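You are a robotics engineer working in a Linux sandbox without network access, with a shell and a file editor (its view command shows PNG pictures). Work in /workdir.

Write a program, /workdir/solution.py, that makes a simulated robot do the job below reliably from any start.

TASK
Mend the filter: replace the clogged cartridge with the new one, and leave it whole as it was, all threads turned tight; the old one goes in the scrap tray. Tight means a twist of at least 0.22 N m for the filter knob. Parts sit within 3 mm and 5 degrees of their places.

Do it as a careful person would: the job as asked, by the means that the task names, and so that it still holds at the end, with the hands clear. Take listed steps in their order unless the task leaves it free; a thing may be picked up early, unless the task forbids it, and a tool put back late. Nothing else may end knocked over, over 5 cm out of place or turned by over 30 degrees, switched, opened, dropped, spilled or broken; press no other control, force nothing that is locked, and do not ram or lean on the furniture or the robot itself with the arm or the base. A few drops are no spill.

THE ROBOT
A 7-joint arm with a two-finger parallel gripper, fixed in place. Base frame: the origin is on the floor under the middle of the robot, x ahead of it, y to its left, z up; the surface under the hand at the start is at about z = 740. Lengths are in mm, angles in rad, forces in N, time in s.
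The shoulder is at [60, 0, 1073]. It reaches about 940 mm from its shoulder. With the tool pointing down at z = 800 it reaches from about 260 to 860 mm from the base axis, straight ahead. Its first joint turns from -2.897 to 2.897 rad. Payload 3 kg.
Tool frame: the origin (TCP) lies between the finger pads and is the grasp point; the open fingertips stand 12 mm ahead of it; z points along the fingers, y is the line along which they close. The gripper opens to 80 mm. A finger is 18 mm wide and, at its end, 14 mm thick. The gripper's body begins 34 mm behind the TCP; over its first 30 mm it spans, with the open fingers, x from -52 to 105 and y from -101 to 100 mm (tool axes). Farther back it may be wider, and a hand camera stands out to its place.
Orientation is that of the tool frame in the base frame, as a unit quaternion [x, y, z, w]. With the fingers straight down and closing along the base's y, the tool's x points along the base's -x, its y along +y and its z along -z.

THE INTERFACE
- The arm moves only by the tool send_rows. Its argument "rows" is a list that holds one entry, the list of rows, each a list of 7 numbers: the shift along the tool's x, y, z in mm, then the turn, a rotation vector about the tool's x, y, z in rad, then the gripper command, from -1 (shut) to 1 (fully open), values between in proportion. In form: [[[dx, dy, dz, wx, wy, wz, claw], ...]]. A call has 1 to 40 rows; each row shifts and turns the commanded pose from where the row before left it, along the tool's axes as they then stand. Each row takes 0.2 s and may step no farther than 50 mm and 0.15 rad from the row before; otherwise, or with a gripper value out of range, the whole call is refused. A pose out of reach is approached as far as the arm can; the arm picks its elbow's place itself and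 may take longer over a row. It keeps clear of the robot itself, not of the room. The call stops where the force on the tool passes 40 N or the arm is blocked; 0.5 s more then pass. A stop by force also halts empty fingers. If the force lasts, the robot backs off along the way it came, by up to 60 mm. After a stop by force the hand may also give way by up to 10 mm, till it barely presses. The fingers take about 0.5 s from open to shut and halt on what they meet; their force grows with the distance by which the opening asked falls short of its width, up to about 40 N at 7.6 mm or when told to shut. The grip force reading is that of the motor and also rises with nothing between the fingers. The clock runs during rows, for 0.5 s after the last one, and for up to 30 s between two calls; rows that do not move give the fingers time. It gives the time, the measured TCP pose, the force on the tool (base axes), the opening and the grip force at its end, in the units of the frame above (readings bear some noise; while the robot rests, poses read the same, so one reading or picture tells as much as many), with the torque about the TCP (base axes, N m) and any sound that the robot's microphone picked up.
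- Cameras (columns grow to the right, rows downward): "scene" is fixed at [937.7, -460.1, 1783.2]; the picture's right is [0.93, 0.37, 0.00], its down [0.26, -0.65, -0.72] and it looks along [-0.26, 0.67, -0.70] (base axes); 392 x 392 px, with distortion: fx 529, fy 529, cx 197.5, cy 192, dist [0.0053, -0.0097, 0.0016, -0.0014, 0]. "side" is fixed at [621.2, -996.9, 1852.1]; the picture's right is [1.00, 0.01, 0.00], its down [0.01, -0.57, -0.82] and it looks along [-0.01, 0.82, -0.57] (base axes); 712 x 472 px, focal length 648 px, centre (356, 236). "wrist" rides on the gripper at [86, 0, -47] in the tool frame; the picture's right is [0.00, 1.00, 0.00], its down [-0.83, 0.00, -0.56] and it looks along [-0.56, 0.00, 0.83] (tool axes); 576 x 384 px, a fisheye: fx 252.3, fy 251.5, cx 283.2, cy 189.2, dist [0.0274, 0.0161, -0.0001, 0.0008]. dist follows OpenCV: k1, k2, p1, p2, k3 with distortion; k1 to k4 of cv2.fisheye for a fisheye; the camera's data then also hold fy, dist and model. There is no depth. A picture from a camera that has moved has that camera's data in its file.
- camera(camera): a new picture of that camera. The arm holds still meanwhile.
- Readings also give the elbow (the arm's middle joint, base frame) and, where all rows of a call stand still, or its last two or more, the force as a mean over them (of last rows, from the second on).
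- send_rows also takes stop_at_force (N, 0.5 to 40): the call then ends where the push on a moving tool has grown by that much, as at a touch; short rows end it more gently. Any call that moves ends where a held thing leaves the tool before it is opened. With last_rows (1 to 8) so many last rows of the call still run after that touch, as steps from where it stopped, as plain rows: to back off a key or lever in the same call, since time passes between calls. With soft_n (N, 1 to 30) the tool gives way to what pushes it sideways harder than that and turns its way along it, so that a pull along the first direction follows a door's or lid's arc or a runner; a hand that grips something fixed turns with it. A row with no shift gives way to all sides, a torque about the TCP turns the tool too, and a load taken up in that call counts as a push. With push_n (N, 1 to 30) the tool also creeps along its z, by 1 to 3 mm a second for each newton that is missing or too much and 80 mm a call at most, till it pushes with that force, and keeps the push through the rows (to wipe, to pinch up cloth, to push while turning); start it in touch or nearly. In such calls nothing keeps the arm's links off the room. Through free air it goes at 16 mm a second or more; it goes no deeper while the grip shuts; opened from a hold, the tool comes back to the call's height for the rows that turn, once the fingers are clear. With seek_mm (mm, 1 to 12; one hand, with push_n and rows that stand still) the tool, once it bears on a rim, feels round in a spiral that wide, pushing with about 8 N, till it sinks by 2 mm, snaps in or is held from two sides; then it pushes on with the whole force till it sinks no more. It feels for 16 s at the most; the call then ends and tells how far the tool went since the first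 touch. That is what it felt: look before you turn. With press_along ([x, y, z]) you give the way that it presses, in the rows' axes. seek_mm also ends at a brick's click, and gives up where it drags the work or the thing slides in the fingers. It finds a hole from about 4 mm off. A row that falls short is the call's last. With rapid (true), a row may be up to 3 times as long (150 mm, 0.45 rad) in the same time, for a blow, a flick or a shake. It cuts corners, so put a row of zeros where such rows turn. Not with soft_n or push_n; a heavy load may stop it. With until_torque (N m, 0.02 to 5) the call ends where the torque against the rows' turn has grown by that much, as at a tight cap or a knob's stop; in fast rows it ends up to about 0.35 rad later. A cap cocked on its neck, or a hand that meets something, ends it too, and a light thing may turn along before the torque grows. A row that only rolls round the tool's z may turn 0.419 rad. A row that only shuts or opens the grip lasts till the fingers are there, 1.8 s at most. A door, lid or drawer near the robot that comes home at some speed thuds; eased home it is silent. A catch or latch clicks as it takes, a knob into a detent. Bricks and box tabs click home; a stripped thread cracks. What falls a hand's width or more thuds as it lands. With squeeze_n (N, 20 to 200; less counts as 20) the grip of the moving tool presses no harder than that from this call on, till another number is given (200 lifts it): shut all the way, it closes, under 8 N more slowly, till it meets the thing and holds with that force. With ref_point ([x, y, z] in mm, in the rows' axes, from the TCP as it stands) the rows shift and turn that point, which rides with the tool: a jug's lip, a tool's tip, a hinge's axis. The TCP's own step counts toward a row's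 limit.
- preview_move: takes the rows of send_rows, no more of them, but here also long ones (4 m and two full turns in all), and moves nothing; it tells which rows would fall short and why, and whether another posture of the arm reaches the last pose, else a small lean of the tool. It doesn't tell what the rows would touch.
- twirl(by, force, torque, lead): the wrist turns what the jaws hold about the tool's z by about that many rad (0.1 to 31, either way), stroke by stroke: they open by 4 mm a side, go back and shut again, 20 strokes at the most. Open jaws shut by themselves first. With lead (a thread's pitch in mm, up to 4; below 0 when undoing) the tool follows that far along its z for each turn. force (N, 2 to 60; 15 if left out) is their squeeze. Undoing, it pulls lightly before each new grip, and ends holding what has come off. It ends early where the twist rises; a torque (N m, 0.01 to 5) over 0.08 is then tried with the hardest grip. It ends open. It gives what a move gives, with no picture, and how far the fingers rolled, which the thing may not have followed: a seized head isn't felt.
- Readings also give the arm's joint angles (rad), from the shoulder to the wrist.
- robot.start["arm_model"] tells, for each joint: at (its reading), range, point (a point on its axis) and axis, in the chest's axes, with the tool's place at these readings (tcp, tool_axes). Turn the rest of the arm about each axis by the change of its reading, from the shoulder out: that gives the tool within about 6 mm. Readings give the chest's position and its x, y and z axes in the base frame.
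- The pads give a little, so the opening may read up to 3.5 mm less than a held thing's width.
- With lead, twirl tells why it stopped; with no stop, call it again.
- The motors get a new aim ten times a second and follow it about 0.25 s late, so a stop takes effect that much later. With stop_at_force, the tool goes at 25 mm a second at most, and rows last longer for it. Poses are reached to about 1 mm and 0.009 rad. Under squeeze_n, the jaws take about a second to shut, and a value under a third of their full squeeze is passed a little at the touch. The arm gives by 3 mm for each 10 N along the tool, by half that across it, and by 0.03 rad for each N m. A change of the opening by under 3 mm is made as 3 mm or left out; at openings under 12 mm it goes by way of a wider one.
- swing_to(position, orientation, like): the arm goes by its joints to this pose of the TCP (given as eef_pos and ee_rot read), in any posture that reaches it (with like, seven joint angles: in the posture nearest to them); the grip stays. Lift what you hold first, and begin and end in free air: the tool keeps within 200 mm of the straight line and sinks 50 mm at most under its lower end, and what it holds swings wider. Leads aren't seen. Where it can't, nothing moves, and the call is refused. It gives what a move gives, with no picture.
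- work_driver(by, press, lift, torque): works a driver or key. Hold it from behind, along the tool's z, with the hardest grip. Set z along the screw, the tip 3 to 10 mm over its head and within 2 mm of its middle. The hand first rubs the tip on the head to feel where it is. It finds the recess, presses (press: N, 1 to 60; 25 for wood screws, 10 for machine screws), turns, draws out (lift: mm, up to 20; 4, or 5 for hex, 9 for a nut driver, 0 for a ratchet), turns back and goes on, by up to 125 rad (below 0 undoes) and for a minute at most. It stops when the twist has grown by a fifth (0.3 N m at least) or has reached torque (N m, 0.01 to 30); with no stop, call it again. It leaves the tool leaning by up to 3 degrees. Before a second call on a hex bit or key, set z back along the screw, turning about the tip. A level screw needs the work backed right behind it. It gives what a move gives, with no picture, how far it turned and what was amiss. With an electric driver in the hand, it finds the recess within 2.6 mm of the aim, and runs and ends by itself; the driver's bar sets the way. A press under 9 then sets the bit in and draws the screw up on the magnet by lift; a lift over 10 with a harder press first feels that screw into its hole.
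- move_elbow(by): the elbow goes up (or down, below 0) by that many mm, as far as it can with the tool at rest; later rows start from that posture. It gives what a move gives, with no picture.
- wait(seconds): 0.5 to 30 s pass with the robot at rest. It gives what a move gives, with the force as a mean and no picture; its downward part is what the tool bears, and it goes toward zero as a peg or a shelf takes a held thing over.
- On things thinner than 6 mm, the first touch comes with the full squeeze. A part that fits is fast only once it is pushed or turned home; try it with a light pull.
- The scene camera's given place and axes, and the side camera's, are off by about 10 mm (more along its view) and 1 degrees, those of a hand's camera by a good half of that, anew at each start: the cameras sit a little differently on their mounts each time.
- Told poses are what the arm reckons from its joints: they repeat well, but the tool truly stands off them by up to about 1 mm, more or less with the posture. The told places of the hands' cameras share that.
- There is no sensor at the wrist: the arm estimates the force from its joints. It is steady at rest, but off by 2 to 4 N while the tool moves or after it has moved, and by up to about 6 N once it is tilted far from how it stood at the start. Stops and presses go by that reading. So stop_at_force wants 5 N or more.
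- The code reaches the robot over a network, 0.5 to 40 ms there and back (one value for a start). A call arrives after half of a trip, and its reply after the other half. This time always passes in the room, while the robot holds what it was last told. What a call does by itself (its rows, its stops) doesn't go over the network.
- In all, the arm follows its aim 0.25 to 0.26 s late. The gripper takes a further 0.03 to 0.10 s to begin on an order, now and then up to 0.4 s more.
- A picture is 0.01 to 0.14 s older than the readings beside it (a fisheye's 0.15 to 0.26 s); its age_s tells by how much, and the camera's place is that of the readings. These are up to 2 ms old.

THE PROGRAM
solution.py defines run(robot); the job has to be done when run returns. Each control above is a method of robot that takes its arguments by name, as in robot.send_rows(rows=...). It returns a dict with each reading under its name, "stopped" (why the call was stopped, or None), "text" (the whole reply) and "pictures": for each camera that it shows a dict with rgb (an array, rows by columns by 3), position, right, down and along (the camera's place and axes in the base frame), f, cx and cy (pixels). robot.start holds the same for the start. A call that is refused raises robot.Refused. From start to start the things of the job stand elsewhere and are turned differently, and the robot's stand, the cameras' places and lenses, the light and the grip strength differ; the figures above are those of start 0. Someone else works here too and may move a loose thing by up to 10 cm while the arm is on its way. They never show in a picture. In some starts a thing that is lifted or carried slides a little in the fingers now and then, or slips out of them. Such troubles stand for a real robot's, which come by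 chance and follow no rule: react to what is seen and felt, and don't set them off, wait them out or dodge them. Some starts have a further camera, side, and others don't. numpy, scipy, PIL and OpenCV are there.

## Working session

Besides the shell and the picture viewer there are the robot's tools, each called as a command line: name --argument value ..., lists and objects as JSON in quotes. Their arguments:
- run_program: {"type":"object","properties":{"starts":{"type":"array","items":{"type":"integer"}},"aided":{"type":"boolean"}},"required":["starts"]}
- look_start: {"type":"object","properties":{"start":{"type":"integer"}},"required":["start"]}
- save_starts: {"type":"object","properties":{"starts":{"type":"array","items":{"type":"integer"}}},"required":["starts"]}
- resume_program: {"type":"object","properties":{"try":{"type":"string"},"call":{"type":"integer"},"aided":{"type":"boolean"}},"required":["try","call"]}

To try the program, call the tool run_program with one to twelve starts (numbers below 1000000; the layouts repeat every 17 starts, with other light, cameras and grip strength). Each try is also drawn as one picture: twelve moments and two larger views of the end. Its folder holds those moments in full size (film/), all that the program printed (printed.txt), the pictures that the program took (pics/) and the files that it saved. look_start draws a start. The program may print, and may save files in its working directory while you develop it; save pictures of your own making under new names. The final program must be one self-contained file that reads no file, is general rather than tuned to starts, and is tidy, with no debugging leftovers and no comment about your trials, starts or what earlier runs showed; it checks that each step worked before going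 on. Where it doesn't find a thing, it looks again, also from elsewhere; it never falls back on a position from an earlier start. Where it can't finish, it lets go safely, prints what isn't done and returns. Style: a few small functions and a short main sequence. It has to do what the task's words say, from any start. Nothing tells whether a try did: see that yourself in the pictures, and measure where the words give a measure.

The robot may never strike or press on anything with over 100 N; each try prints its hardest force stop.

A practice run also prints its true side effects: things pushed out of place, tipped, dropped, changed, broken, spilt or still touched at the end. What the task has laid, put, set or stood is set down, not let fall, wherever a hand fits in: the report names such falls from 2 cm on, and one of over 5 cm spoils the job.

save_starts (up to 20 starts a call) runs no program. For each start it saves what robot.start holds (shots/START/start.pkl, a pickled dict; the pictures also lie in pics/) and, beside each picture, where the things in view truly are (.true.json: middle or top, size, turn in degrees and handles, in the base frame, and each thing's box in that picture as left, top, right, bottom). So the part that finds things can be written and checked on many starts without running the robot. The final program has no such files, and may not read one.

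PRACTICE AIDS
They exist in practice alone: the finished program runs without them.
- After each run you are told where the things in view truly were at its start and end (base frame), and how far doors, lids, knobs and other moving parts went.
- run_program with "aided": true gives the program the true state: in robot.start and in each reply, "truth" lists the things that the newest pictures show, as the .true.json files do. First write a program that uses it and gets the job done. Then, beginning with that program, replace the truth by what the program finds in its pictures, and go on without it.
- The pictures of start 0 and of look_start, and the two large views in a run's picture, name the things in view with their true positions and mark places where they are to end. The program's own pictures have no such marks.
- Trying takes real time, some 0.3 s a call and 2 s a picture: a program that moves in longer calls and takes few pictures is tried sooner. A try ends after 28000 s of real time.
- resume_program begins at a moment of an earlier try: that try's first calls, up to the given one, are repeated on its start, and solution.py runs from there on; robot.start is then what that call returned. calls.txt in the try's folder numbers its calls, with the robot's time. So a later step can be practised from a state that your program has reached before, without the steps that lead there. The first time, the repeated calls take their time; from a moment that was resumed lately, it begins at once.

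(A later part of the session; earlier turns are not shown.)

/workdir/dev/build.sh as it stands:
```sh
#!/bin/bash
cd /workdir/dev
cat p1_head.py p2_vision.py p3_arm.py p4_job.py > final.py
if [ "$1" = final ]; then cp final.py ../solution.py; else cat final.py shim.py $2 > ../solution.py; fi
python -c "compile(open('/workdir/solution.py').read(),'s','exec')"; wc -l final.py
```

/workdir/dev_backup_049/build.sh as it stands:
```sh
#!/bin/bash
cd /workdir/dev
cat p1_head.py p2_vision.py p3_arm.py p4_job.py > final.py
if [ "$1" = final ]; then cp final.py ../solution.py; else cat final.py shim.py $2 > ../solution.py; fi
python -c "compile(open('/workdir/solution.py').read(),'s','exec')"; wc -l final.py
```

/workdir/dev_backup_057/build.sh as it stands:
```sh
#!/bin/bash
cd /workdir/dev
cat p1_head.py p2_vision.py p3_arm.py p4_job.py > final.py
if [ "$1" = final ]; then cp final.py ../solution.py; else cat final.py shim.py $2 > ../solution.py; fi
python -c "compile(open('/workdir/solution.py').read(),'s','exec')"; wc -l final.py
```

```bash
cd /workdir/dev && ./build.sh final && awk 'length>100' ../solution.py | wc -l; grep -n "open(\|pickle\|truth" ../solution.py | grep -v "arm.open\|def open"; python -m pyflakes ../solution.py 2>&1 | head; md5sum ../solution.py
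```

```text
1447 final.py
0
python3.13: No module named pyflakes
271fb0352b0261e62fe152ee4d59d4ac  ../solution.py
```

run_program --starts '[130000,130001,130002,130003,130004,130005,130006,130007,130008,130009,130010,130011]'

```text
start 130000: the program ran to its end; ended at 736 s after 195 calls; force stops 0; side effects: none; picture: runs/059_start130000/film.png
truly, at the start (base frame, mm): cartridge middle [588.0, 543.0, 789.0], turned 37.0 degrees; clear filter housing middle [385.0, 548.0, 818.0], turned -45.0 degrees; filter knob middle [385.0, 548.0, 883.0], turned -45.0 degrees; clogged cartridge middle [385.0, 548.0, 813.0], turned -45.0 degrees; scrap tray top [144.0, 606.0, 744.0], turned -21.0 degrees; scrap tray middle [144.0, 606.0, 752.0], turned -21.0 degrees; filter base middle [393.0, 543.0, 813.0], turned -45.0 degrees
truly, at the end (base frame, mm): cartridge middle [385.0, 548.0, 813.0], turned 30.0 degrees; clear filter housing middle [385.0, 548.0, 818.0], turned -83.0 degrees; filter knob middle [385.0, 548.0, 883.0], turned -29.0 degrees; clogged cartridge middle [148.0, 611.0, 793.0], turned -45.0 degrees; scrap tray top [144.0, 606.0, 744.0], turned -21.0 degrees; scrap tray middle [144.0, 606.0, 752.0], turned -21.0 degrees; filter base middle [393.0, 543.0, 813.0], turned -45.0 degrees
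The filter has its new cartridge and is closed tight; the old one is in the tray.

start 130001: the program ran to its end; ended at 750 s after 201 calls; force stops 0; side effects: none; picture: runs/059_start130001/film.png
truly, at the start (base frame, mm): cartridge middle [648.0, -582.0, 789.0], turned 177.0 degrees; clear filter housing middle [610.0, -435.0, 818.0], turned -90.0 degrees; filter knob middle [610.0, -435.0, 883.0], turned -90.0 degrees; clogged cartridge middle [610.0, -435.0, 813.0], turned -90.0 degrees; scrap tray top [508.0, -151.0, 744.0], turned -74.0 degrees; scrap tray middle [508.0, -151.0, 752.0], turned -74.0 degrees
truly, at the end (base frame, mm): cartridge middle [612.0, -433.0, 813.0], turned 171.0 degrees; clear filter housing middle [612.0, -434.0, 818.0], turned -95.0 degrees; filter knob middle [611.0, -434.0, 883.0], turned -101.0 degrees; clogged cartridge middle [514.0, -148.0, 793.0], turned -70.0 degrees; scrap tray top [508.0, -151.0, 744.0], turned -74.0 degrees; scrap tray middle [508.0, -151.0, 752.0], turned -74.0 degrees; filter base middle [612.0, -443.0, 813.0], turned -96.0 degrees; syrup caddy leaflet middle [896.0, -175.0, 873.0], turned 90.0 degrees
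The filter has its new cartridge and is closed tight; the old one is in the tray.

start 130002: the program ran to its end; ended at 707 s after 189 calls; force stops 0; side effects: none; picture: runs/059_start130002/film.png
truly, at the start (base frame, mm): cartridge middle [902.0, 17.0, 789.0], turned -39.0 degrees; clear filter housing middle [774.0, 159.0, 818.0], turned -45.0 degrees; filter knob middle [774.0, 159.0, 883.0], turned -45.0 degrees; clogged cartridge middle [774.0, 159.0, 813.0], turned -45.0 degrees; scrap tray top [586.0, 429.0, 744.0], turned -77.0 degrees; scrap tray middle [586.0, 429.0, 752.0], turned -77.0 degrees
truly, at the end (base frame, mm): cartridge middle [775.0, 158.0, 813.0], turned -39.0 degrees; clear filter housing middle [775.0, 158.0, 818.0], turned -46.0 degrees; filter knob middle [774.0, 158.0, 883.0], turned -34.0 degrees; clogged cartridge middle [588.0, 432.0, 793.0], turned -45.0 degrees; scrap tray top [586.0, 429.0, 744.0], turned -77.0 degrees; scrap tray middle [586.0, 429.0, 752.0], turned -77.0 degrees; syrup caddy leaflet middle [793.0, 545.0, 873.0], turned 135.0 degrees; filter base middle [782.0, 152.0, 813.0], turned -46.0 degrees; syrup pump middle [820.0, 749.0, 819.0], turned 135.0 degrees
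The filter has its new cartridge and is closed tight; the old one is in the tray.

start 130003: the program ran to its end; ended at 722 s after 195 calls; force stops 0; side effects: none; picture: runs/059_start130003/film.png
truly, at the start (base frame, mm): cartridge middle [861.0, 262.0, 789.0], turned -105.0 degrees; clear filter housing middle [704.0, 300.0, 818.0], turned -45.0 degrees; filter knob middle [704.0, 300.0, 883.0], turned -45.0 degrees; clogged cartridge middle [704.0, 300.0, 813.0], turned -45.0 degrees; scrap tray top [478.0, 460.0, 744.0], turned -65.0 degrees
truly, at the end (base frame, mm): cartridge middle [703.0, 299.0, 813.0], turned -105.0 degrees; clear filter housing middle [704.0, 300.0, 818.0], turned -44.0 degrees; filter knob middle [703.0, 300.0, 883.0], turned -39.0 degrees; clogged cartridge middle [481.0, 464.0, 793.0], turned -46.0 degrees; scrap tray top [478.0, 460.0, 744.0], turned -65.0 degrees; scrap tray middle [478.0, 460.0, 752.0], turned -65.0 degrees; filter base middle [711.0, 295.0, 813.0], turned -45.0 degrees; syrup caddy leaflet middle [722.0, 687.0, 873.0], turned 135.0 degrees
The filter has its new cartridge and is closed tight; the old one is in the tray.

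start 130004: the program ran to its end; ended at 731 s after 203 calls; force stops 0; side effects: none; picture: runs/059_start130004/film.png
truly, at the start (base frame, mm): cartridge middle [817.0, 85.0, 789.0], turned -148.0 degrees; clear filter housing middle [739.0, 265.0, 818.0], turned -45.0 degrees; filter knob middle [739.0, 265.0, 883.0], turned -45.0 degrees; clogged cartridge middle [739.0, 265.0, 813.0], turned -45.0 degrees; scrap tray top [491.0, 385.0, 744.0], turned -29.0 degrees
truly, at the end (base frame, mm): cartridge middle [738.0, 263.0, 813.0], turned -149.0 degrees; clear filter housing middle [738.0, 264.0, 818.0], turned -45.0 degrees; filter knob middle [738.0, 264.0, 883.0], turned -46.0 degrees; clogged cartridge middle [494.0, 389.0, 793.0], turned -45.0 degrees; scrap tray top [491.0, 385.0, 744.0], turned -29.0 degrees; scrap tray middle [491.0, 385.0, 752.0], turned -29.0 degrees; filter base middle [746.0, 259.0, 813.0], turned -45.0 degrees; syrup caddy leaflet middle [758.0, 651.0, 873.0], turned 135.0 degrees
The filter has its new cartridge and is closed tight; the old one is in the tray.

start 130005: the program ran to its end; ended at 755 s after 213 calls; force stops 0; side effects: none; picture: runs/059_start130005/film.png
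truly, at the start (base frame, mm): cartridge middle [741.0, 55.0, 789.0], turned 23.0 degrees; clear filter housing middle [774.0, 230.0, 818.0], turned -45.0 degrees; filter knob middle [774.0, 230.0, 883.0], turned -45.0 degrees; clogged cartridge middle [774.0, 230.0, 813.0], turned -45.0 degrees; scrap tray top [596.0, 343.0, 744.0], turned -16.0 degrees
truly, at the end (base frame, mm): cartridge middle [773.0, 232.0, 813.0], turned 20.0 degrees; clear filter housing middle [774.0, 231.0, 818.0], turned -49.0 degrees; filter knob middle [773.0, 231.0, 883.0], turned -56.0 degrees; clogged cartridge middle [600.0, 347.0, 793.0], turned -45.0 degrees; scrap tray top [596.0, 343.0, 744.0], turned -16.0 degrees; scrap tray middle [596.0, 343.0, 752.0], turned -16.0 degrees; filter base middle [781.0, 225.0, 813.0], turned -49.0 degrees; syrup caddy leaflet middle [793.0, 616.0, 873.0], turned 135.0 degrees
The filter has its new cartridge and is closed tight; the old one is in the tray.

start 130006: the program ran to its end; ended at 724 s after 196 calls; force stops 0; side effects: none; picture: runs/059_start130006/film.png
truly, at the start (base frame, mm): cartridge middle [782.0, 172.0, 789.0], turned -85.0 degrees; clear filter housing middle [704.0, 301.0, 818.0], turned -45.0 degrees; filter knob middle [704.0, 301.0, 883.0], turned -45.0 degrees; clogged cartridge middle [704.0, 301.0, 813.0], turned -45.0 degrees; scrap tray top [555.0, 544.0, 744.0], turned -35.0 degrees
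truly, at the end (base frame, mm): cartridge middle [703.0, 299.0, 813.0], turned -87.0 degrees; clear filter housing middle [704.0, 299.0, 818.0], turned -47.0 degrees; filter knob middle [703.0, 300.0, 883.0], turned -39.0 degrees; clogged cartridge middle [558.0, 548.0, 793.0], turned -46.0 degrees; scrap tray top [555.0, 544.0, 744.0], turned -35.0 degrees; scrap tray middle [555.0, 544.0, 752.0], turned -35.0 degrees; syrup caddy leaflet middle [722.0, 687.0, 873.0], turned 135.0 degrees; filter base middle [711.0, 295.0, 813.0], turned -46.0 degrees
The filter has its new cartridge and is closed tight; the old one is in the tray.

start 130007: the program ran to its end; ended at 760 s after 203 calls; force stops 0; side effects: none; picture: runs/059_start130007/film.png
truly, at the start (base frame, mm): cartridge middle [914.0, 79.0, 789.0], turned -120.0 degrees; clear filter housing middle [810.0, 194.0, 818.0], turned -45.0 degrees; filter knob middle [810.0, 194.0, 883.0], turned -45.0 degrees; clogged cartridge middle [810.0, 194.0, 813.0], turned -45.0 degrees; scrap tray top [653.0, 317.0, 744.0], turned -34.0 degrees
truly, at the end (base frame, mm): cartridge middle [809.0, 195.0, 813.0], turned -119.0 degrees; clear filter housing middle [809.0, 196.0, 818.0], turned -45.0 degrees; filter knob middle [809.0, 195.0, 883.0], turned -55.0 degrees; clogged cartridge middle [650.0, 325.0, 793.0], turned -45.0 degrees; scrap tray top [653.0, 317.0, 744.0], turned -34.0 degrees; scrap tray middle [653.0, 317.0, 752.0], turned -34.0 degrees; filter base middle [817.0, 190.0, 813.0], turned -45.0 degrees; syrup caddy leaflet middle [828.0, 581.0, 873.0], turned 135.0 degrees
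The filter has its new cartridge and is closed tight; the old one is in the tray.

start 130008: the program ran to its end; ended at 881 s after 256 calls; force stops 0; side effects: none; picture: runs/059_start130008/film.png
truly, at the start (base frame, mm): cartridge middle [491.0, 289.0, 789.0], turned -33.0 degrees; clear filter housing middle [633.0, 300.0, 818.0], turned -45.0 degrees; filter knob middle [633.0, 300.0, 883.0], turned -45.0 degrees; clogged cartridge middle [633.0, 300.0, 813.0], turned -45.0 degrees; scrap tray top [423.0, 449.0, 744.0], turned -65.0 degrees; scrap tray middle [423.0, 449.0, 752.0], turned -65.0 degrees
truly, at the end (base frame, mm): cartridge middle [632.0, 299.0, 813.0], turned -36.0 degrees; clear filter housing middle [632.0, 300.0, 818.0], turned -48.0 degrees; filter knob middle [632.0, 300.0, 883.0], turned -45.0 degrees; clogged cartridge middle [426.0, 453.0, 793.0], turned -44.0 degrees; scrap tray top [423.0, 449.0, 744.0], turned -65.0 degrees; scrap tray middle [423.0, 449.0, 752.0], turned -65.0 degrees; filter base middle [640.0, 294.0, 813.0], turned -47.0 degrees; syrup caddy leaflet middle [652.0, 687.0, 873.0], turned 135.0 degrees
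Trying to take the knob off: the knob slipped out of the fingers
The filter has its new cartridge and is closed tight; the old one is in the tray.

start 130009: the program ran to its end; ended at 788 s after 220 calls; force stops 0; side effects: none; picture: runs/059_start130009/film.png
truly, at the start (base frame, mm): cartridge middle [866.0, 98.0, 789.0], turned -3.0 degrees; clear filter housing middle [704.0, 230.0, 818.0], turned -45.0 degrees; filter knob middle [704.0, 230.0, 883.0], turned -45.0 degrees; clogged cartridge middle [704.0, 230.0, 813.0], turned -45.0 degrees; scrap tray top [579.0, 479.0, 744.0], turned -72.0 degrees; scrap tray middle [579.0, 479.0, 752.0], turned -72.0 degrees
truly, at the end (base frame, mm): cartridge middle [702.0, 230.0, 813.0], turned -9.0 degrees; clear filter housing middle [702.0, 230.0, 818.0], turned -51.0 degrees; filter knob middle [702.0, 230.0, 883.0], turned -51.0 degrees; clogged cartridge middle [582.0, 482.0, 793.0], turned -45.0 degrees; scrap tray top [579.0, 479.0, 744.0], turned -72.0 degrees; scrap tray middle [579.0, 479.0, 752.0], turned -72.0 degrees; syrup caddy leaflet middle [722.0, 616.0, 873.0], turned 135.0 degrees; filter base middle [709.0, 224.0, 813.0], turned -50.0 degrees; syrup pump middle [750.0, 820.0, 819.0], turned 135.0 degrees; filter leaflet middle [961.0, 374.0, 873.0], turned -45.0 degrees
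The filter has its new cartridge and is closed tight; the old one is in the tray.

start 130010: the program ran to its end; ended at 808 s after 234 calls; force stops 0; side effects: none; picture: runs/059_start130010/film.png
truly, at the start (base frame, mm): cartridge middle [663.0, 149.0, 789.0], turned 57.0 degrees; clear filter housing middle [633.0, 300.0, 818.0], turned -45.0 degrees; filter knob middle [633.0, 300.0, 883.0], turned -45.0 degrees; clogged cartridge middle [633.0, 300.0, 813.0], turned -45.0 degrees; scrap tray top [509.0, 506.0, 744.0], turned -38.0 degrees
truly, at the end (base frame, mm): cartridge middle [634.0, 300.0, 813.0], turned 55.0 degrees; clear filter housing middle [634.0, 300.0, 818.0], turned -49.0 degrees; filter knob middle [633.0, 300.0, 883.0], turned 121.0 degrees; clogged cartridge middle [512.0, 509.0, 793.0], turned -44.0 degrees; scrap tray top [509.0, 506.0, 744.0], turned -38.0 degrees; scrap tray middle [509.0, 506.0, 752.0], turned -38.0 degrees; syrup caddy leaflet middle [652.0, 687.0, 873.0], turned 135.0 degrees; filter base middle [641.0, 295.0, 813.0], turned -46.0 degrees; filter leaflet middle [890.0, 444.0, 873.0], turned -45.0 degrees
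Trying to take the housing off: the housing slipped out of the fingers
Trying to screw the knob on: the knob slipped out of the fingers
The filter has its new cartridge and is closed tight; the old one is in the tray.

start 130011: the program ran to its end; ended at 717 s after 196 calls; force stops 0; side effects: none; picture: runs/059_start130011/film.png
truly, at the start (base frame, mm): cartridge middle [654.0, 269.0, 789.0], turned -110.0 degrees; clear filter housing middle [527.0, 407.0, 818.0], turned -45.0 degrees; filter knob middle [527.0, 407.0, 883.0], turned -45.0 degrees; clogged cartridge middle [527.0, 407.0, 813.0], turned -45.0 degrees; scrap tray top [299.0, 520.0, 744.0], turned -31.0 degrees; scrap tray middle [299.0, 520.0, 752.0], turned -31.0 degrees; filter base middle [534.0, 401.0, 813.0], turned -45.0 degrees
truly, at the end (base frame, mm): cartridge middle [528.0, 406.0, 813.0], turned -110.0 degrees; clear filter housing middle [527.0, 406.0, 818.0], turned -46.0 degrees; filter knob middle [527.0, 407.0, 883.0], turned -23.0 degrees; clogged cartridge middle [301.0, 523.0, 793.0], turned -45.0 degrees; scrap tray top [299.0, 520.0, 744.0], turned -31.0 degrees; scrap tray middle [299.0, 520.0, 752.0], turned -31.0 degrees; filter base middle [535.0, 401.0, 813.0], turned -45.0 degrees; syrup caddy leaflet middle [545.0, 793.0, 873.0], turned 135.0 degrees
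The filter has its new cartridge and is closed tight; the old one is in the tray.
```

View /workdir/runs/059_start130000/film.png

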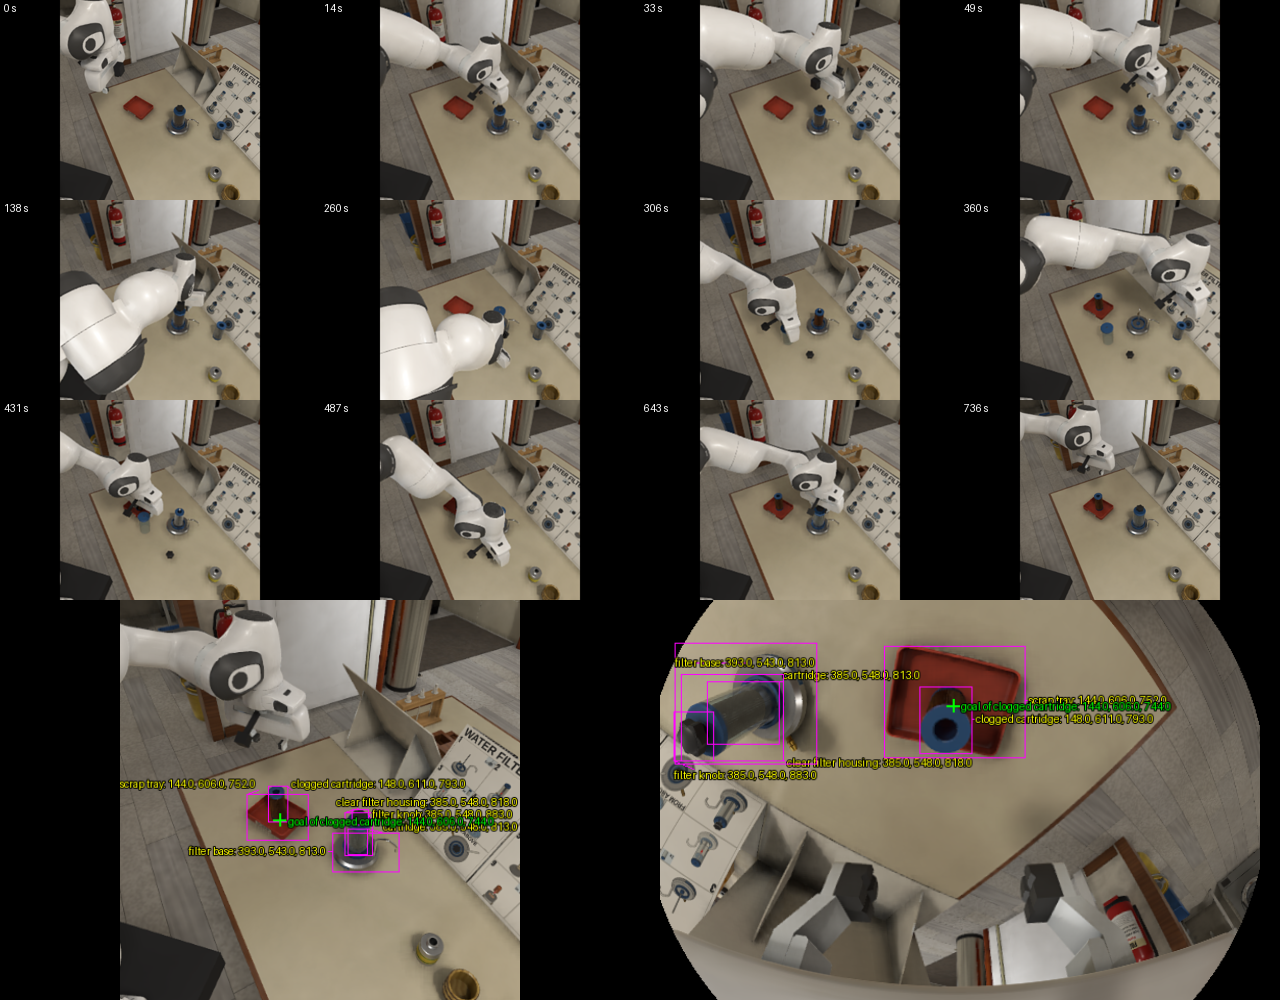

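View /workdir/runs/059_start130010/film.png

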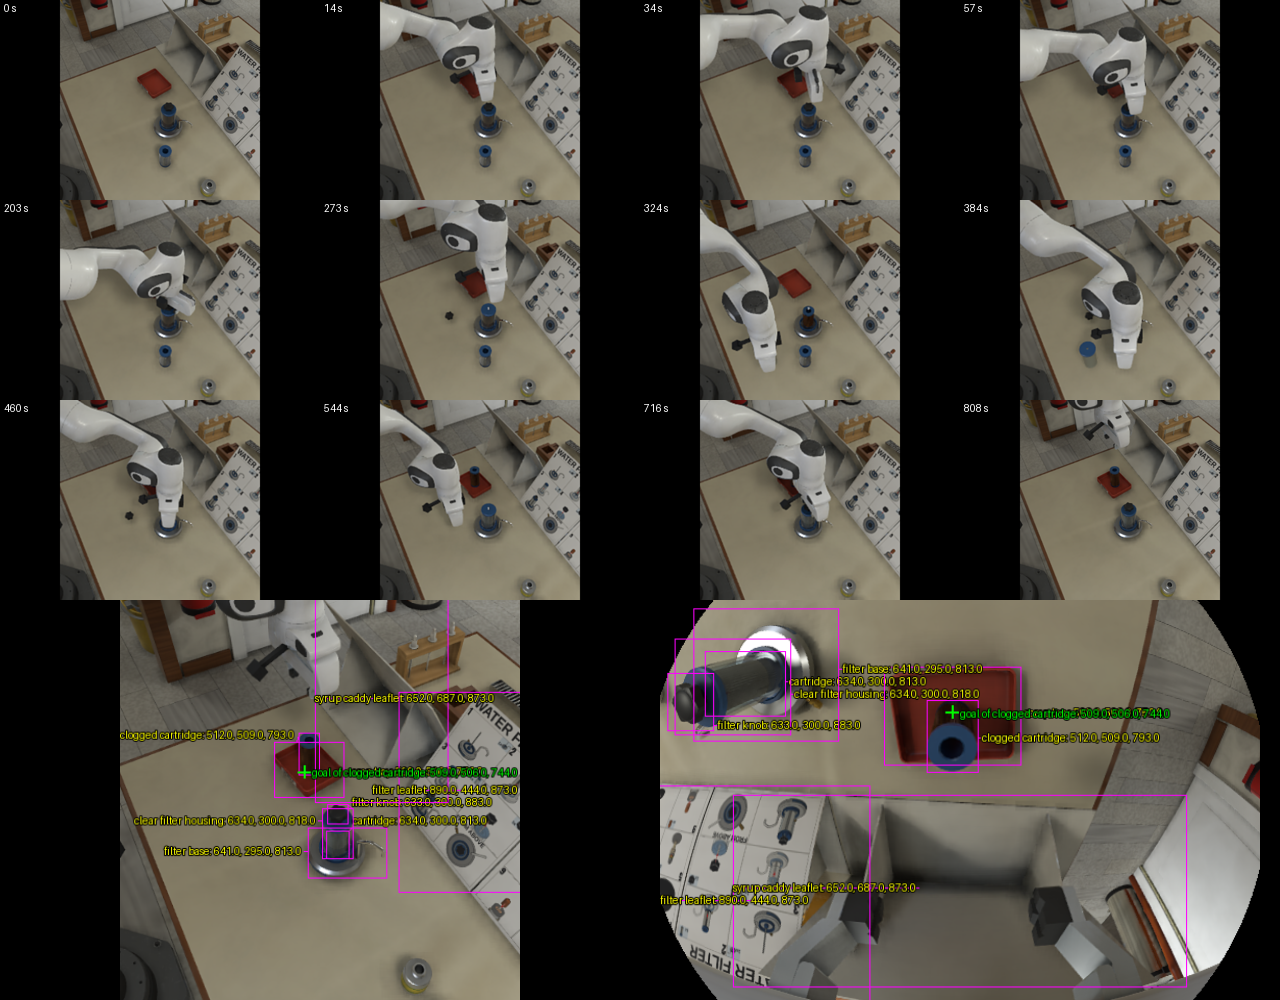

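```bash
cp /workdir/solution.py /workdir/final_059.py; ls /workdir/runs/059_start130000; sed -n '1,5p;120,165p' /workdir/runs/059_start130000/calls.txt | cut -c1-200
```

```text
calls.txt
film
film.png
pics
printed.txt
solution.py
1 0.9 s send_rows
2 1.0 s camera
3 1.0 s camera
4 4.5 s send_rows
5 4.5 s camera
120 420.6 s send_rows
121 420.7 s camera
122 423.3 s send_rows
123 425.0 s send_rows
124 430.1 s send_rows
125 431.5 s send_rows
126 431.5 s camera
127 433.1 s send_rows
128 434.4 s send_rows
129 435.8 s send_rows
130 438.7 s send_rows
131 440.9 s send_rows
132 449.6 s send_rows
133 449.6 s camera
134 451.0 s send_rows
135 452.3 s send_rows
136 453.6 s send_rows
137 462.1 s send_rows
138 464.3 s send_rows
139 465.5 s send_rows
140 467.0 s send_rows
141 468.9 s send_rows
142 470.8 s send_rows
143 470.9 s camera
144 473.3 s send_rows
145 473.3 s camera
146 475.1 s send_rows
147 483.9 s send_rows
148 485.2 s send_rows
149 485.2 s camera
150 486.7 s send_rows
151 489.6 s send_rows
152 491.7 s send_rows
153 499.9 s send_rows
154 499.9 s camera
155 501.4 s send_rows
156 503.8 s send_rows
157 504.9 s send_rows
158 506.4 s send_rows
159 508.2 s send_rows
160 510.5 s send_rows
161 510.5 s camera
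162 511.6 s send_rows
163 514.5 s send_rows
164 515.8 s send_rows
165 515.9 s camera
```

```bash
cd /workdir/dev && ./build.sh dev
```

```text
1447 final.py
```

run_program --starts '[120004,140001,140002,140003,140004,140005,140006,140007,140008,140009,140010,140011]' --aided true

```text
start 120004: the program ran to its end; ended at 711 s after 190 calls; force stops 0; side effects: none; picture: runs/060_start120004/film.png
truly, at the start (base frame, mm): cartridge middle [588.0, 543.0, 789.0], turned 37.0 degrees; clear filter housing middle [385.0, 548.0, 818.0], turned -45.0 degrees; filter knob middle [385.0, 548.0, 883.0], turned -45.0 degrees; clogged cartridge middle [385.0, 548.0, 813.0], turned -45.0 degrees; scrap tray top [144.0, 606.0, 744.0], turned -21.0 degrees; filter base middle [393.0, 543.0, 813.0], turned -45.0 degrees; scrap tray middle [144.0, 606.0, 752.0], turned -21.0 degrees; torch canister middle [587.0, 332.0, 775.0], turned -45.0 degrees
truly, at the end (base frame, mm): cartridge middle [385.0, 548.0, 813.0], turned 20.0 degrees; clear filter housing middle [386.0, 547.0, 818.0], turned -45.0 degrees; filter knob middle [385.0, 547.0, 883.0], turned -28.0 degrees; clogged cartridge middle [142.0, 610.0, 793.0], turned -42.0 degrees; scrap tray top [144.0, 606.0, 744.0], turned -21.0 degrees; scrap tray middle [144.0, 606.0, 752.0], turned -21.0 degrees; filter base middle [393.0, 542.0, 813.0], turned -46.0 degrees
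The filter has its new cartridge and is closed tight; the old one is in the tray.

start 140001: the program ran to its end; ended at 745 s after 206 calls; force stops 0; side effects: none; picture: runs/060_start140001/film.png
truly, at the start (base frame, mm): cartridge middle [741.0, 55.0, 789.0], turned 23.0 degrees; clear filter housing middle [774.0, 230.0, 818.0], turned -45.0 degrees; filter knob middle [774.0, 230.0, 883.0], turned -45.0 degrees; clogged cartridge middle [774.0, 230.0, 813.0], turned -45.0 degrees; scrap tray top [596.0, 343.0, 744.0], turned -16.0 degrees
truly, at the end (base frame, mm): cartridge middle [774.0, 230.0, 813.0], turned 22.0 degrees; clear filter housing middle [775.0, 230.0, 818.0], turned -43.0 degrees; filter knob middle [775.0, 230.0, 883.0], turned -51.0 degrees; clogged cartridge middle [600.0, 346.0, 793.0], turned -45.0 degrees; scrap tray top [596.0, 343.0, 744.0], turned -16.0 degrees; scrap tray middle [596.0, 343.0, 752.0], turned -16.0 degrees; filter base middle [782.0, 224.0, 813.0], turned -46.0 degrees; syrup caddy leaflet middle [793.0, 616.0, 873.0], turned 135.0 degrees
The filter has its new cartridge and is closed tight; the old one is in the tray.

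start 140002: the program ran to its end; ended at 713 s after 190 calls; force stops 0; side effects: none; picture: runs/060_start140002/film.png
truly, at the start (base frame, mm): cartridge middle [782.0, 172.0, 789.0], turned -85.0 degrees; clear filter housing middle [704.0, 301.0, 818.0], turned -45.0 degrees; filter knob middle [704.0, 301.0, 883.0], turned -45.0 degrees; clogged cartridge middle [704.0, 301.0, 813.0], turned -45.0 degrees; scrap tray top [555.0, 544.0, 744.0], turned -35.0 degrees
truly, at the end (base frame, mm): cartridge middle [704.0, 300.0, 813.0], turned -86.0 degrees; clear filter housing middle [703.0, 301.0, 818.0], turned -43.0 degrees; filter knob middle [703.0, 300.0, 883.0], turned -38.0 degrees; clogged cartridge middle [553.0, 551.0, 793.0], turned -46.0 degrees; scrap tray top [555.0, 544.0, 744.0], turned -35.0 degrees; scrap tray middle [555.0, 544.0, 752.0], turned -35.0 degrees; syrup caddy leaflet middle [722.0, 687.0, 873.0], turned 135.0 degrees; filter base middle [711.0, 295.0, 813.0], turned -45.0 degrees; syrup pump middle [750.0, 891.0, 819.0], turned 135.0 degrees
The filter has its new cartridge and is closed tight; the old one is in the tray.

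start 140003: the program ran to its end; ended at 726 s after 191 calls; force stops 0; side effects: none; picture: runs/060_start140003/film.png
truly, at the start (base frame, mm): cartridge middle [914.0, 79.0, 789.0], turned -120.0 degrees; clear filter housing middle [810.0, 194.0, 818.0], turned -45.0 degrees; filter knob middle [810.0, 194.0, 883.0], turned -45.0 degrees; clogged cartridge middle [810.0, 194.0, 813.0], turned -45.0 degrees; scrap tray top [653.0, 317.0, 744.0], turned -34.0 degrees
truly, at the end (base frame, mm): cartridge middle [810.0, 193.0, 813.0], turned -128.0 degrees; clear filter housing middle [810.0, 194.0, 818.0], turned -47.0 degrees; filter knob middle [809.0, 193.0, 883.0], turned -64.0 degrees; clogged cartridge middle [658.0, 323.0, 793.0], turned -45.0 degrees; scrap tray top [653.0, 317.0, 744.0], turned -34.0 degrees; scrap tray middle [653.0, 317.0, 752.0], turned -34.0 degrees; filter base middle [817.0, 188.0, 813.0], turned -47.0 degrees; syrup caddy leaflet middle [828.0, 581.0, 873.0], turned 135.0 degrees; filter leaflet middle [1067.0, 338.0, 873.0], turned -45.0 degrees
The filter has its new cartridge and is closed tight; the old one is in the tray.

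start 140004: the program ran to its end; ended at 725 s after 193 calls; force stops 0; side effects: none; picture: runs/060_start140004/film.png
truly, at the start (base frame, mm): cartridge middle [491.0, 289.0, 789.0], turned -33.0 degrees; clear filter housing middle [633.0, 300.0, 818.0], turned -45.0 degrees; filter knob middle [633.0, 300.0, 883.0], turned -45.0 degrees; clogged cartridge middle [633.0, 300.0, 813.0], turned -45.0 degrees; scrap tray top [423.0, 449.0, 744.0], turned -65.0 degrees; filter base middle [641.0, 295.0, 813.0], turned -45.0 degrees; scrap tray middle [423.0, 449.0, 752.0], turned -65.0 degrees
truly, at the end (base frame, mm): cartridge middle [633.0, 301.0, 813.0], turned -35.0 degrees; clear filter housing middle [633.0, 300.0, 818.0], turned -47.0 degrees; filter knob middle [633.0, 300.0, 883.0], turned -30.0 degrees; clogged cartridge middle [416.0, 454.0, 793.0], turned -44.0 degrees; scrap tray top [423.0, 449.0, 744.0], turned -65.0 degrees; scrap tray middle [423.0, 449.0, 752.0], turned -65.0 degrees; filter base middle [641.0, 295.0, 813.0], turned -46.0 degrees; syrup caddy leaflet middle [652.0, 687.0, 873.0], turned 135.0 degrees
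The filter has its new cartridge and is closed tight; the old one is in the tray.

start 140005: the program ran to its end; ended at 778 s after 216 calls; force stops 0; side effects: none; picture: runs/060_start140005/film.png
truly, at the start (base frame, mm): cartridge middle [866.0, 98.0, 789.0], turned -3.0 degrees; clear filter housing middle [704.0, 230.0, 818.0], turned -45.0 degrees; filter knob middle [704.0, 230.0, 883.0], turned -45.0 degrees; clogged cartridge middle [704.0, 230.0, 813.0], turned -45.0 degrees; scrap tray top [579.0, 478.0, 744.0], turned -72.0 degrees
truly, at the end (base frame, mm): cartridge middle [704.0, 230.0, 813.0], turned -3.0 degrees; clear filter housing middle [705.0, 230.0, 818.0], turned -48.0 degrees; filter knob middle [704.0, 230.0, 883.0], turned -54.0 degrees; clogged cartridge middle [582.0, 481.0, 793.0], turned -45.0 degrees; scrap tray top [579.0, 478.0, 744.0], turned -72.0 degrees; scrap tray middle [579.0, 478.0, 752.0], turned -72.0 degrees; syrup caddy leaflet middle [722.0, 616.0, 873.0], turned 135.0 degrees; filter base middle [711.0, 225.0, 813.0], turned -45.0 degrees; syrup pump middle [750.0, 820.0, 819.0], turned 135.0 degrees
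Trying to take the housing off: the housing slipped out of the fingers
The filter has its new cartridge and is closed tight; the old one is in the tray.

start 140006: the program ran to its end; ended at 693 s after 190 calls; force stops 0; side effects: none; picture: runs/060_start140006/film.png
truly, at the start (base frame, mm): cartridge middle [663.0, 149.0, 789.0], turned 57.0 degrees; clear filter housing middle [633.0, 300.0, 818.0], turned -45.0 degrees; filter knob middle [633.0, 300.0, 883.0], turned -45.0 degrees; clogged cartridge middle [633.0, 300.0, 813.0], turned -45.0 degrees; scrap tray top [509.0, 506.0, 744.0], turned -38.0 degrees; filter base middle [641.0, 295.0, 813.0], turned -45.0 degrees; scrap tray middle [509.0, 506.0, 752.0], turned -38.0 degrees
truly, at the end (base frame, mm): cartridge middle [634.0, 299.0, 813.0], turned 54.0 degrees; clear filter housing middle [634.0, 300.0, 818.0], turned -47.0 degrees; filter knob middle [634.0, 300.0, 883.0], turned -28.0 degrees; clogged cartridge middle [509.0, 512.0, 793.0], turned -45.0 degrees; scrap tray top [509.0, 506.0, 744.0], turned -38.0 degrees; scrap tray middle [509.0, 506.0, 752.0], turned -38.0 degrees; syrup caddy leaflet middle [652.0, 687.0, 873.0], turned 135.0 degrees; filter base middle [641.0, 294.0, 813.0], turned -46.0 degrees; filter leaflet middle [890.0, 444.0, 873.0], turned -45.0 degrees; syrup pump middle [679.0, 891.0, 819.0], turned 135.0 degrees
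The filter has its new cartridge and is closed tight; the old one is in the tray.

start 140007: the program ran to its end; ended at 705 s after 194 calls; force stops 0; side effects: none; picture: runs/060_start140007/film.png
truly, at the start (base frame, mm): cartridge middle [654.0, 268.0, 789.0], turned -110.0 degrees; clear filter housing middle [527.0, 406.0, 818.0], turned -45.0 degrees; filter knob middle [527.0, 406.0, 883.0], turned -45.0 degrees; clogged cartridge middle [527.0, 406.0, 813.0], turned -45.0 degrees; scrap tray top [299.0, 520.0, 744.0], turned -31.0 degrees
truly, at the end (base frame, mm): cartridge middle [527.0, 405.0, 813.0], turned -110.0 degrees; clear filter housing middle [525.0, 406.0, 818.0], turned -40.0 degrees; filter knob middle [526.0, 406.0, 883.0], turned -27.0 degrees; clogged cartridge middle [298.0, 526.0, 793.0], turned -45.0 degrees; scrap tray top [299.0, 520.0, 744.0], turned -31.0 degrees; scrap tray middle [299.0, 520.0, 752.0], turned -31.0 degrees; filter base middle [534.0, 401.0, 813.0], turned -45.0 degrees; syrup caddy leaflet middle [546.0, 793.0, 873.0], turned 135.0 degrees
The filter has its new cartridge and is closed tight; the old one is in the tray.

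start 140008: the program ran to its end; ended at 769 s after 214 calls; force stops 0; side effects: none; picture: runs/060_start140008/film.png
truly, at the start (base frame, mm): cartridge middle [745.0, 26.0, 789.0], turned 167.0 degrees; clear filter housing middle [739.0, 265.0, 818.0], turned -45.0 degrees; filter knob middle [739.0, 265.0, 883.0], turned -45.0 degrees; clogged cartridge middle [739.0, 265.0, 813.0], turned -45.0 degrees; scrap tray top [500.0, 340.0, 744.0], turned -38.0 degrees
truly, at the end (base frame, mm): cartridge middle [738.0, 267.0, 813.0], turned 166.0 degrees; clear filter housing middle [738.0, 267.0, 818.0], turned -44.0 degrees; filter knob middle [738.0, 266.0, 883.0], turned -28.0 degrees; clogged cartridge middle [499.0, 347.0, 793.0], turned -46.0 degrees; scrap tray top [500.0, 340.0, 744.0], turned -38.0 degrees; scrap tray middle [500.0, 340.0, 752.0], turned -38.0 degrees; filter base middle [746.0, 261.0, 813.0], turned -47.0 degrees; syrup caddy leaflet middle [758.0, 651.0, 873.0], turned 135.0 degrees
Trying to screw the knob on: the knob slipped out of the fingers
The filter has its new cartridge and is closed tight; the old one is in the tray.

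start 140009: the program ran to its end; ended at 710 s after 184 calls; force stops 0; side effects: none; picture: runs/060_start140009/film.png
truly, at the start (base frame, mm): cartridge middle [550.0, 683.0, 789.0], turned -31.0 degrees; clear filter housing middle [385.0, 610.0, 818.0], turned 0.0 degrees; filter knob middle [385.0, 610.0, 883.0], turned 0.0 degrees; clogged cartridge middle [385.0, 610.0, 813.0], turned 0.0 degrees; scrap tray top [99.0, 563.0, 744.0], turned -23.0 degrees; scrap tray middle [99.0, 563.0, 752.0], turned -23.0 degrees
truly, at the end (base frame, mm): cartridge middle [384.0, 610.0, 813.0], turned -32.0 degrees; clear filter housing middle [384.0, 610.0, 818.0], turned -1.0 degrees; filter knob middle [385.0, 610.0, 883.0], turned 12.0 degrees; clogged cartridge middle [98.0, 569.0, 793.0], turned 0.0 degrees; scrap tray top [99.0, 563.0, 744.0], turned -23.0 degrees; scrap tray middle [99.0, 563.0, 752.0], turned -23.0 degrees; syrup caddy leaflet middle [125.0, 896.0, 873.0], turned -180.0 degrees; filter base middle [394.0, 611.0, 813.0], turned -1.0 degrees
The filter has its new cartridge and is closed tight; the old one is in the tray.

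start 140010: the program ran to its end; ended at 735 s after 201 calls; force stops 0; side effects: none; picture: runs/060_start140010/film.png
truly, at the start (base frame, mm): cartridge middle [870.0, 131.0, 789.0], turned 92.0 degrees; clear filter housing middle [774.0, 230.0, 818.0], turned -45.0 degrees; filter knob middle [774.0, 230.0, 883.0], turned -45.0 degrees; clogged cartridge middle [774.0, 230.0, 813.0], turned -45.0 degrees; scrap tray top [556.0, 360.0, 744.0], turned -51.0 degrees; scrap tray middle [556.0, 360.0, 752.0], turned -51.0 degrees
truly, at the end (base frame, mm): cartridge middle [774.0, 230.0, 813.0], turned 92.0 degrees; clear filter housing middle [774.0, 230.0, 818.0], turned -46.0 degrees; filter knob middle [774.0, 230.0, 883.0], turned -51.0 degrees; clogged cartridge middle [559.0, 362.0, 793.0], turned -45.0 degrees; scrap tray top [556.0, 360.0, 744.0], turned -51.0 degrees; scrap tray middle [556.0, 360.0, 752.0], turned -51.0 degrees; filter base middle [782.0, 224.0, 813.0], turned -45.0 degrees; syrup caddy leaflet middle [793.0, 616.0, 873.0], turned 135.0 degrees
The filter has its new cartridge and is closed tight; the old one is in the tray.

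start 140011: the program ran to its end; ended at 715 s after 186 calls; force stops 0; side effects: none; picture: runs/060_start140011/film.png
truly, at the start (base frame, mm): cartridge middle [807.0, 124.0, 789.0], turned 21.0 degrees; clear filter housing middle [739.0, 265.0, 818.0], turned -45.0 degrees; filter knob middle [739.0, 265.0, 883.0], turned -45.0 degrees; clogged cartridge middle [739.0, 265.0, 813.0], turned -45.0 degrees; scrap tray top [496.0, 425.0, 744.0], turned -19.0 degrees; scrap tray middle [496.0, 425.0, 752.0], turned -19.0 degrees
truly, at the end (base frame, mm): cartridge middle [740.0, 265.0, 813.0], turned 19.0 degrees; clear filter housing middle [739.0, 265.0, 818.0], turned -44.0 degrees; filter knob middle [739.0, 265.0, 883.0], turned -42.0 degrees; clogged cartridge middle [493.0, 429.0, 793.0], turned -45.0 degrees; scrap tray top [496.0, 425.0, 744.0], turned -19.0 degrees; scrap tray middle [496.0, 425.0, 752.0], turned -19.0 degrees; filter base middle [747.0, 260.0, 813.0], turned -46.0 degrees; syrup caddy leaflet middle [758.0, 651.0, 873.0], turned 135.0 degrees
The filter has its new cartridge and is closed tight; the old one is in the tray.
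```

```bash
cd /workdir/dev && python sum.py 060 | cut -c1-220; grep -c "> None" /workdir/runs/0{50,60}*/log.txt | sed 's/.*runs.//' | tr '\n' ' '; grep -h "= calibrate" /workdir/runs/0[4-6]*/log.txt | sed -E 's/.*,([0-9.]+)\) *$/\1/' | sort -n | head -5 | tr '\n' ' '; sed -n 1,30p t0.py
```

```text
060_start120004 real 755 s, cpu 9 twists [0.29, 0.34, 0.58]
   tak-knob:-0.1,-6.1/0.5 tak-hous:0.4,-7.7/-0.2 scr-clog:-0.4,-5.7/0.5 put-new:-6.4,-4.7/20.1 put-hous:-0.3,-8.0/-0.0 put-knob:0.3,-6.1/0.1
060_start140001 real 724 s, cpu 8 twists [-0.02, 0.16, 0.39, 0.36, 0.33, 0.48]
   tak-knob:-0.1,-6.1/-0.2 tak-hous:0.1,-8.8/0.6 scr-clog:-0.2,-7.7/0.6 scr-clog:-0.1,-7.8/0.8 put-new:0.4,-8.0/1.1 put-hous:0.8,-9.2/0.6 put-knob:0.6,-5.7/0.2
060_start140002 real 739 s, cpu 9 twists [-0.2, 0.18, 0.17, 0.26, 0.53]
   tak-knob:0.1,-6.1/0.0 tak-hous:0.8,-8.4/0.3 scr-clog:0.6,-5.6/-0.0 put-new:0.0,-6.9/1.3 put-hous:0.0,-8.7/0.5 put-knob:0.4,-5.5/0.3
060_start140003 real 703 s, cpu 10 twists [0.35, 0.32, 0.44, 0.47]
   tak-knob:0.0,-6.1/-0.2 tak-hous:0.4,-9.4/0.6 scr-clog:0.8,-6.8/0.7 put-new:4.2,-4.7/-24.4 put-hous:0.6,-7.8/0.4 put-knob:-0.2,-5.7/0.4
060_start140004 real 766 s, cpu 8 twists [0.31, 0.41, 0.25, 0.54]
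   tak-knob:-0.0,-6.1/-0.4 tak-hous:0.5,-8.6/0.4 scr-clog:0.9,-6.5/0.3 put-new:0.5,-7.1/0.5 put-hous:0.5,-8.2/0.4 put-knob:-0.1,-7.3/-0.2 put-knob:-0.1,-7.3/-0.2
   seek put-knob STOP stopped in row 4: it sank and bears again, or is held from two sides the tool went since the first touch: [2.3, 2.5, 0.1]
060_start140005 real 751 s, cpu 10 twists [0.4, 0.32, 0.37, 0.41]
   tak-knob:-0.0,-6.1/0.2 tak-hous:0.3,-8.8/0.3 scr-clog:1.0,-6.9/0.6 put-new:-0.5,-6.6/10.8 put-hous:-0.7,-9.1/0.5 put-knob:-0.1,-5.9/0.1
   #60 send 40r [123.9 -91.1  10. ] c-1.00  t290.8 [702.7, 229.4, 975.1] F [-1.0, 1.4, -0.3] Tz -0.13 gap 26.2 STOP stopped in row 9: the held thing left the tool
  PRINT Trying to take the housing off: the housing slipped out of the fingers
   >> right_knob . knob
060_start140006 real 715 s, cpu 8 twists [0.33, 0.32, 0.39, 0.5]
   tak-knob:0.0,-6.1/-0.1 tak-hous:0.4,-8.3/-0.3 scr-clog:0.3,-7.3/0.4 put-new:0.8,-7.0/0.9 put-hous:0.6,-8.1/0.2 put-knob:0.4,-6.1/0.0
060_start140007 real 729 s, cpu 8 twists [0.25, 0.22, 0.23, 0.36, 0.4, 0.43]
   tak-knob:-0.1,-6.1/0.1 tak-hous:0.5,-8.6/0.2 scr-clog:1.3,-5.9/1.2 put-new:1.0,-6.6/1.3 put-hous:0.2,-7.9/0.6 put-hous:0.6,-7.8/0.3 put-knob:0.1,-6.7/0.2
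   seek put-hous STOP stopped in row 4: it sank and bears again, or is held from two sides the tool went since the first touch: [-0.8, -1.3, -3.1]
060_start140008 real 741 s, cpu 10 twists [0.56, 0.62, 0.53]
   tak-knob:0.0,-6.1/0.4 tak-hous:0.5,-8.0/-0.1 scr-clog:-0.0,-6.5/0.6 put-new:0.9,-6.4/0.9 put-hous:0.6,-8.4/-0.1 put-knob:-0.3,-6.7/-0.3
   #147 send 38r [-138.3   72.  -160.8] c-1.00  t470.1 [635.7, 146.2, 778.7] F [-0.1, 0.7, 0.0] Tz 0.07 gap 2.6 STOP stopped in row 6: the held thing left the tool
  PRINT Trying to screw the knob on: the knob slipped out of the fingers
   >> right_knob . knob
060_start140009 real 706 s, cpu 9 twists [0.28, 0.36, 0.43]
   tak-knob:-0.0,-6.2/-0.2 tak-hous:-0.1,-8.0/-0.0 scr-clog:-0.1,-6.7/0.5 put-new:-2.1,-5.3/20.5 put-hous:0.3,-8.0/0.1 put-knob:0.3,-5.7/0.1
060_start140010 real 759 s, cpu 9 twists [0.22, 0.24, 0.12, 0.25, 0.25, 0.53]
   tak-knob:0.1,-6.2/-0.4 tak-hous:0.4,-7.5/0.1 scr-clog:-0.0,-7.2/0.6 put-new:-2.7,-5.6/15.9 put-hous:-0.1,-7.5/0.4 put-knob:0.7,-5.8/0.1
060_start140011 real 733 s, cpu 8 twists [-0.06, 0.3, 0.15, 0.4, 0.37]
   tak-knob:0.0,-6.2/-0.3 tak-hous:0.3,-8.3/0.3 scr-clog:0.4,-6.6/0.8 put-new:1.0,-6.1/1.0 put-hous:0.8,-7.7/0.2 put-knob:0.4,-6.0/-0.3
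050_start5001/log.txt:13 050_start5011/log.txt:18 050_start606/log.txt:9 050_start70001/log.txt:11 050_start70005/log.txt:17 050_start81005/log.txt:21 050_start81009/log.txt:14 050_start81011/log.txt:13 050_start909/log.txt:13 050_start92001/log.txt:19 050_start92002/log.txt:19 050_start92003/log.txt:17 060_start120004/log.txt:13 060_start140001/log.txt:16 060_start140002/log.txt:10 060_start140003/log.txt:13 060_start140004/log.txt:12 060_start140005/log.txt:10 060_start140006/log.txt:9 060_start140007/log.txt:11 060_start140008/log.txt:19 060_start140009/log.txt:18 060_start140010/log.txt:17 060_start140011/log.txt:17 0.9588688946015425 0.9637305699481865 0.9660574412532638 0.966321243523316 0.966321243523316 import pickle,glob,json,time,sys
exec(open('/workdir/dev/final.py').read())
sys.path.insert(0,'/workdir/dev'); from mont import tile
np.set_printoptions(precision=1,suppress=True,linewidth=200)
def ld(f):
    d=pickle.load(open(f if f.startswith('/') else '/workdir/runs/'+f,'rb')); v=View(d['pic'],d.get('mount',np.zeros(6)) if d['pic'].get('model')=='fisheye' else np.zeros(6)); v.d=d
    v.T={t['name']:np.array(t['centre']) for t in d['truth'] or [] if 'centre' in t}; v.TT={t['name']:t for t in d['truth'] or [] if 'centre' in t}; return v
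def save(ims,cols=3,sc=1): cv2.imwrite('/workdir/dev/v.png',tile(ims,cols,int(576*sc),int(384*sc)))
def bgr(v): return np.ascontiguousarray(v.d['pic']['rgb'][:,:,::-1])
def grey(m): return np.repeat((m*255).astype(np.uint8)[...,None],3,2)
def zoomto(v,im,c,h=75,n=300):
    u=v.project(np.array(c,float)); r=np.linalg.norm(v.project(np.array(c,float)+h*v.axes[:,0])-u); k=n/2/r
    return cv2.warpAffine(im,np.array([[k,0,n/2-u[0]*k],[0,k,n/2-u[1]*k]]),(n,n),flags=cv2.INTER_CUBIC)
def sheet(ims,c):
    ims=list(ims)
    while len(ims)%c: ims.append(ims[0]*0)
    cv2.imwrite('/workdir/dev/v.png',np.vstack([np.hstack(ims[i:i+c]) for i in range(0,len(ims),c)]))
def shares(v,shape,top,up):
    return [round(float(mark_scores(v,Shape(shape.profile,[m]),np.array([top],float),up)[0]),2) for m in shape.marks]
```

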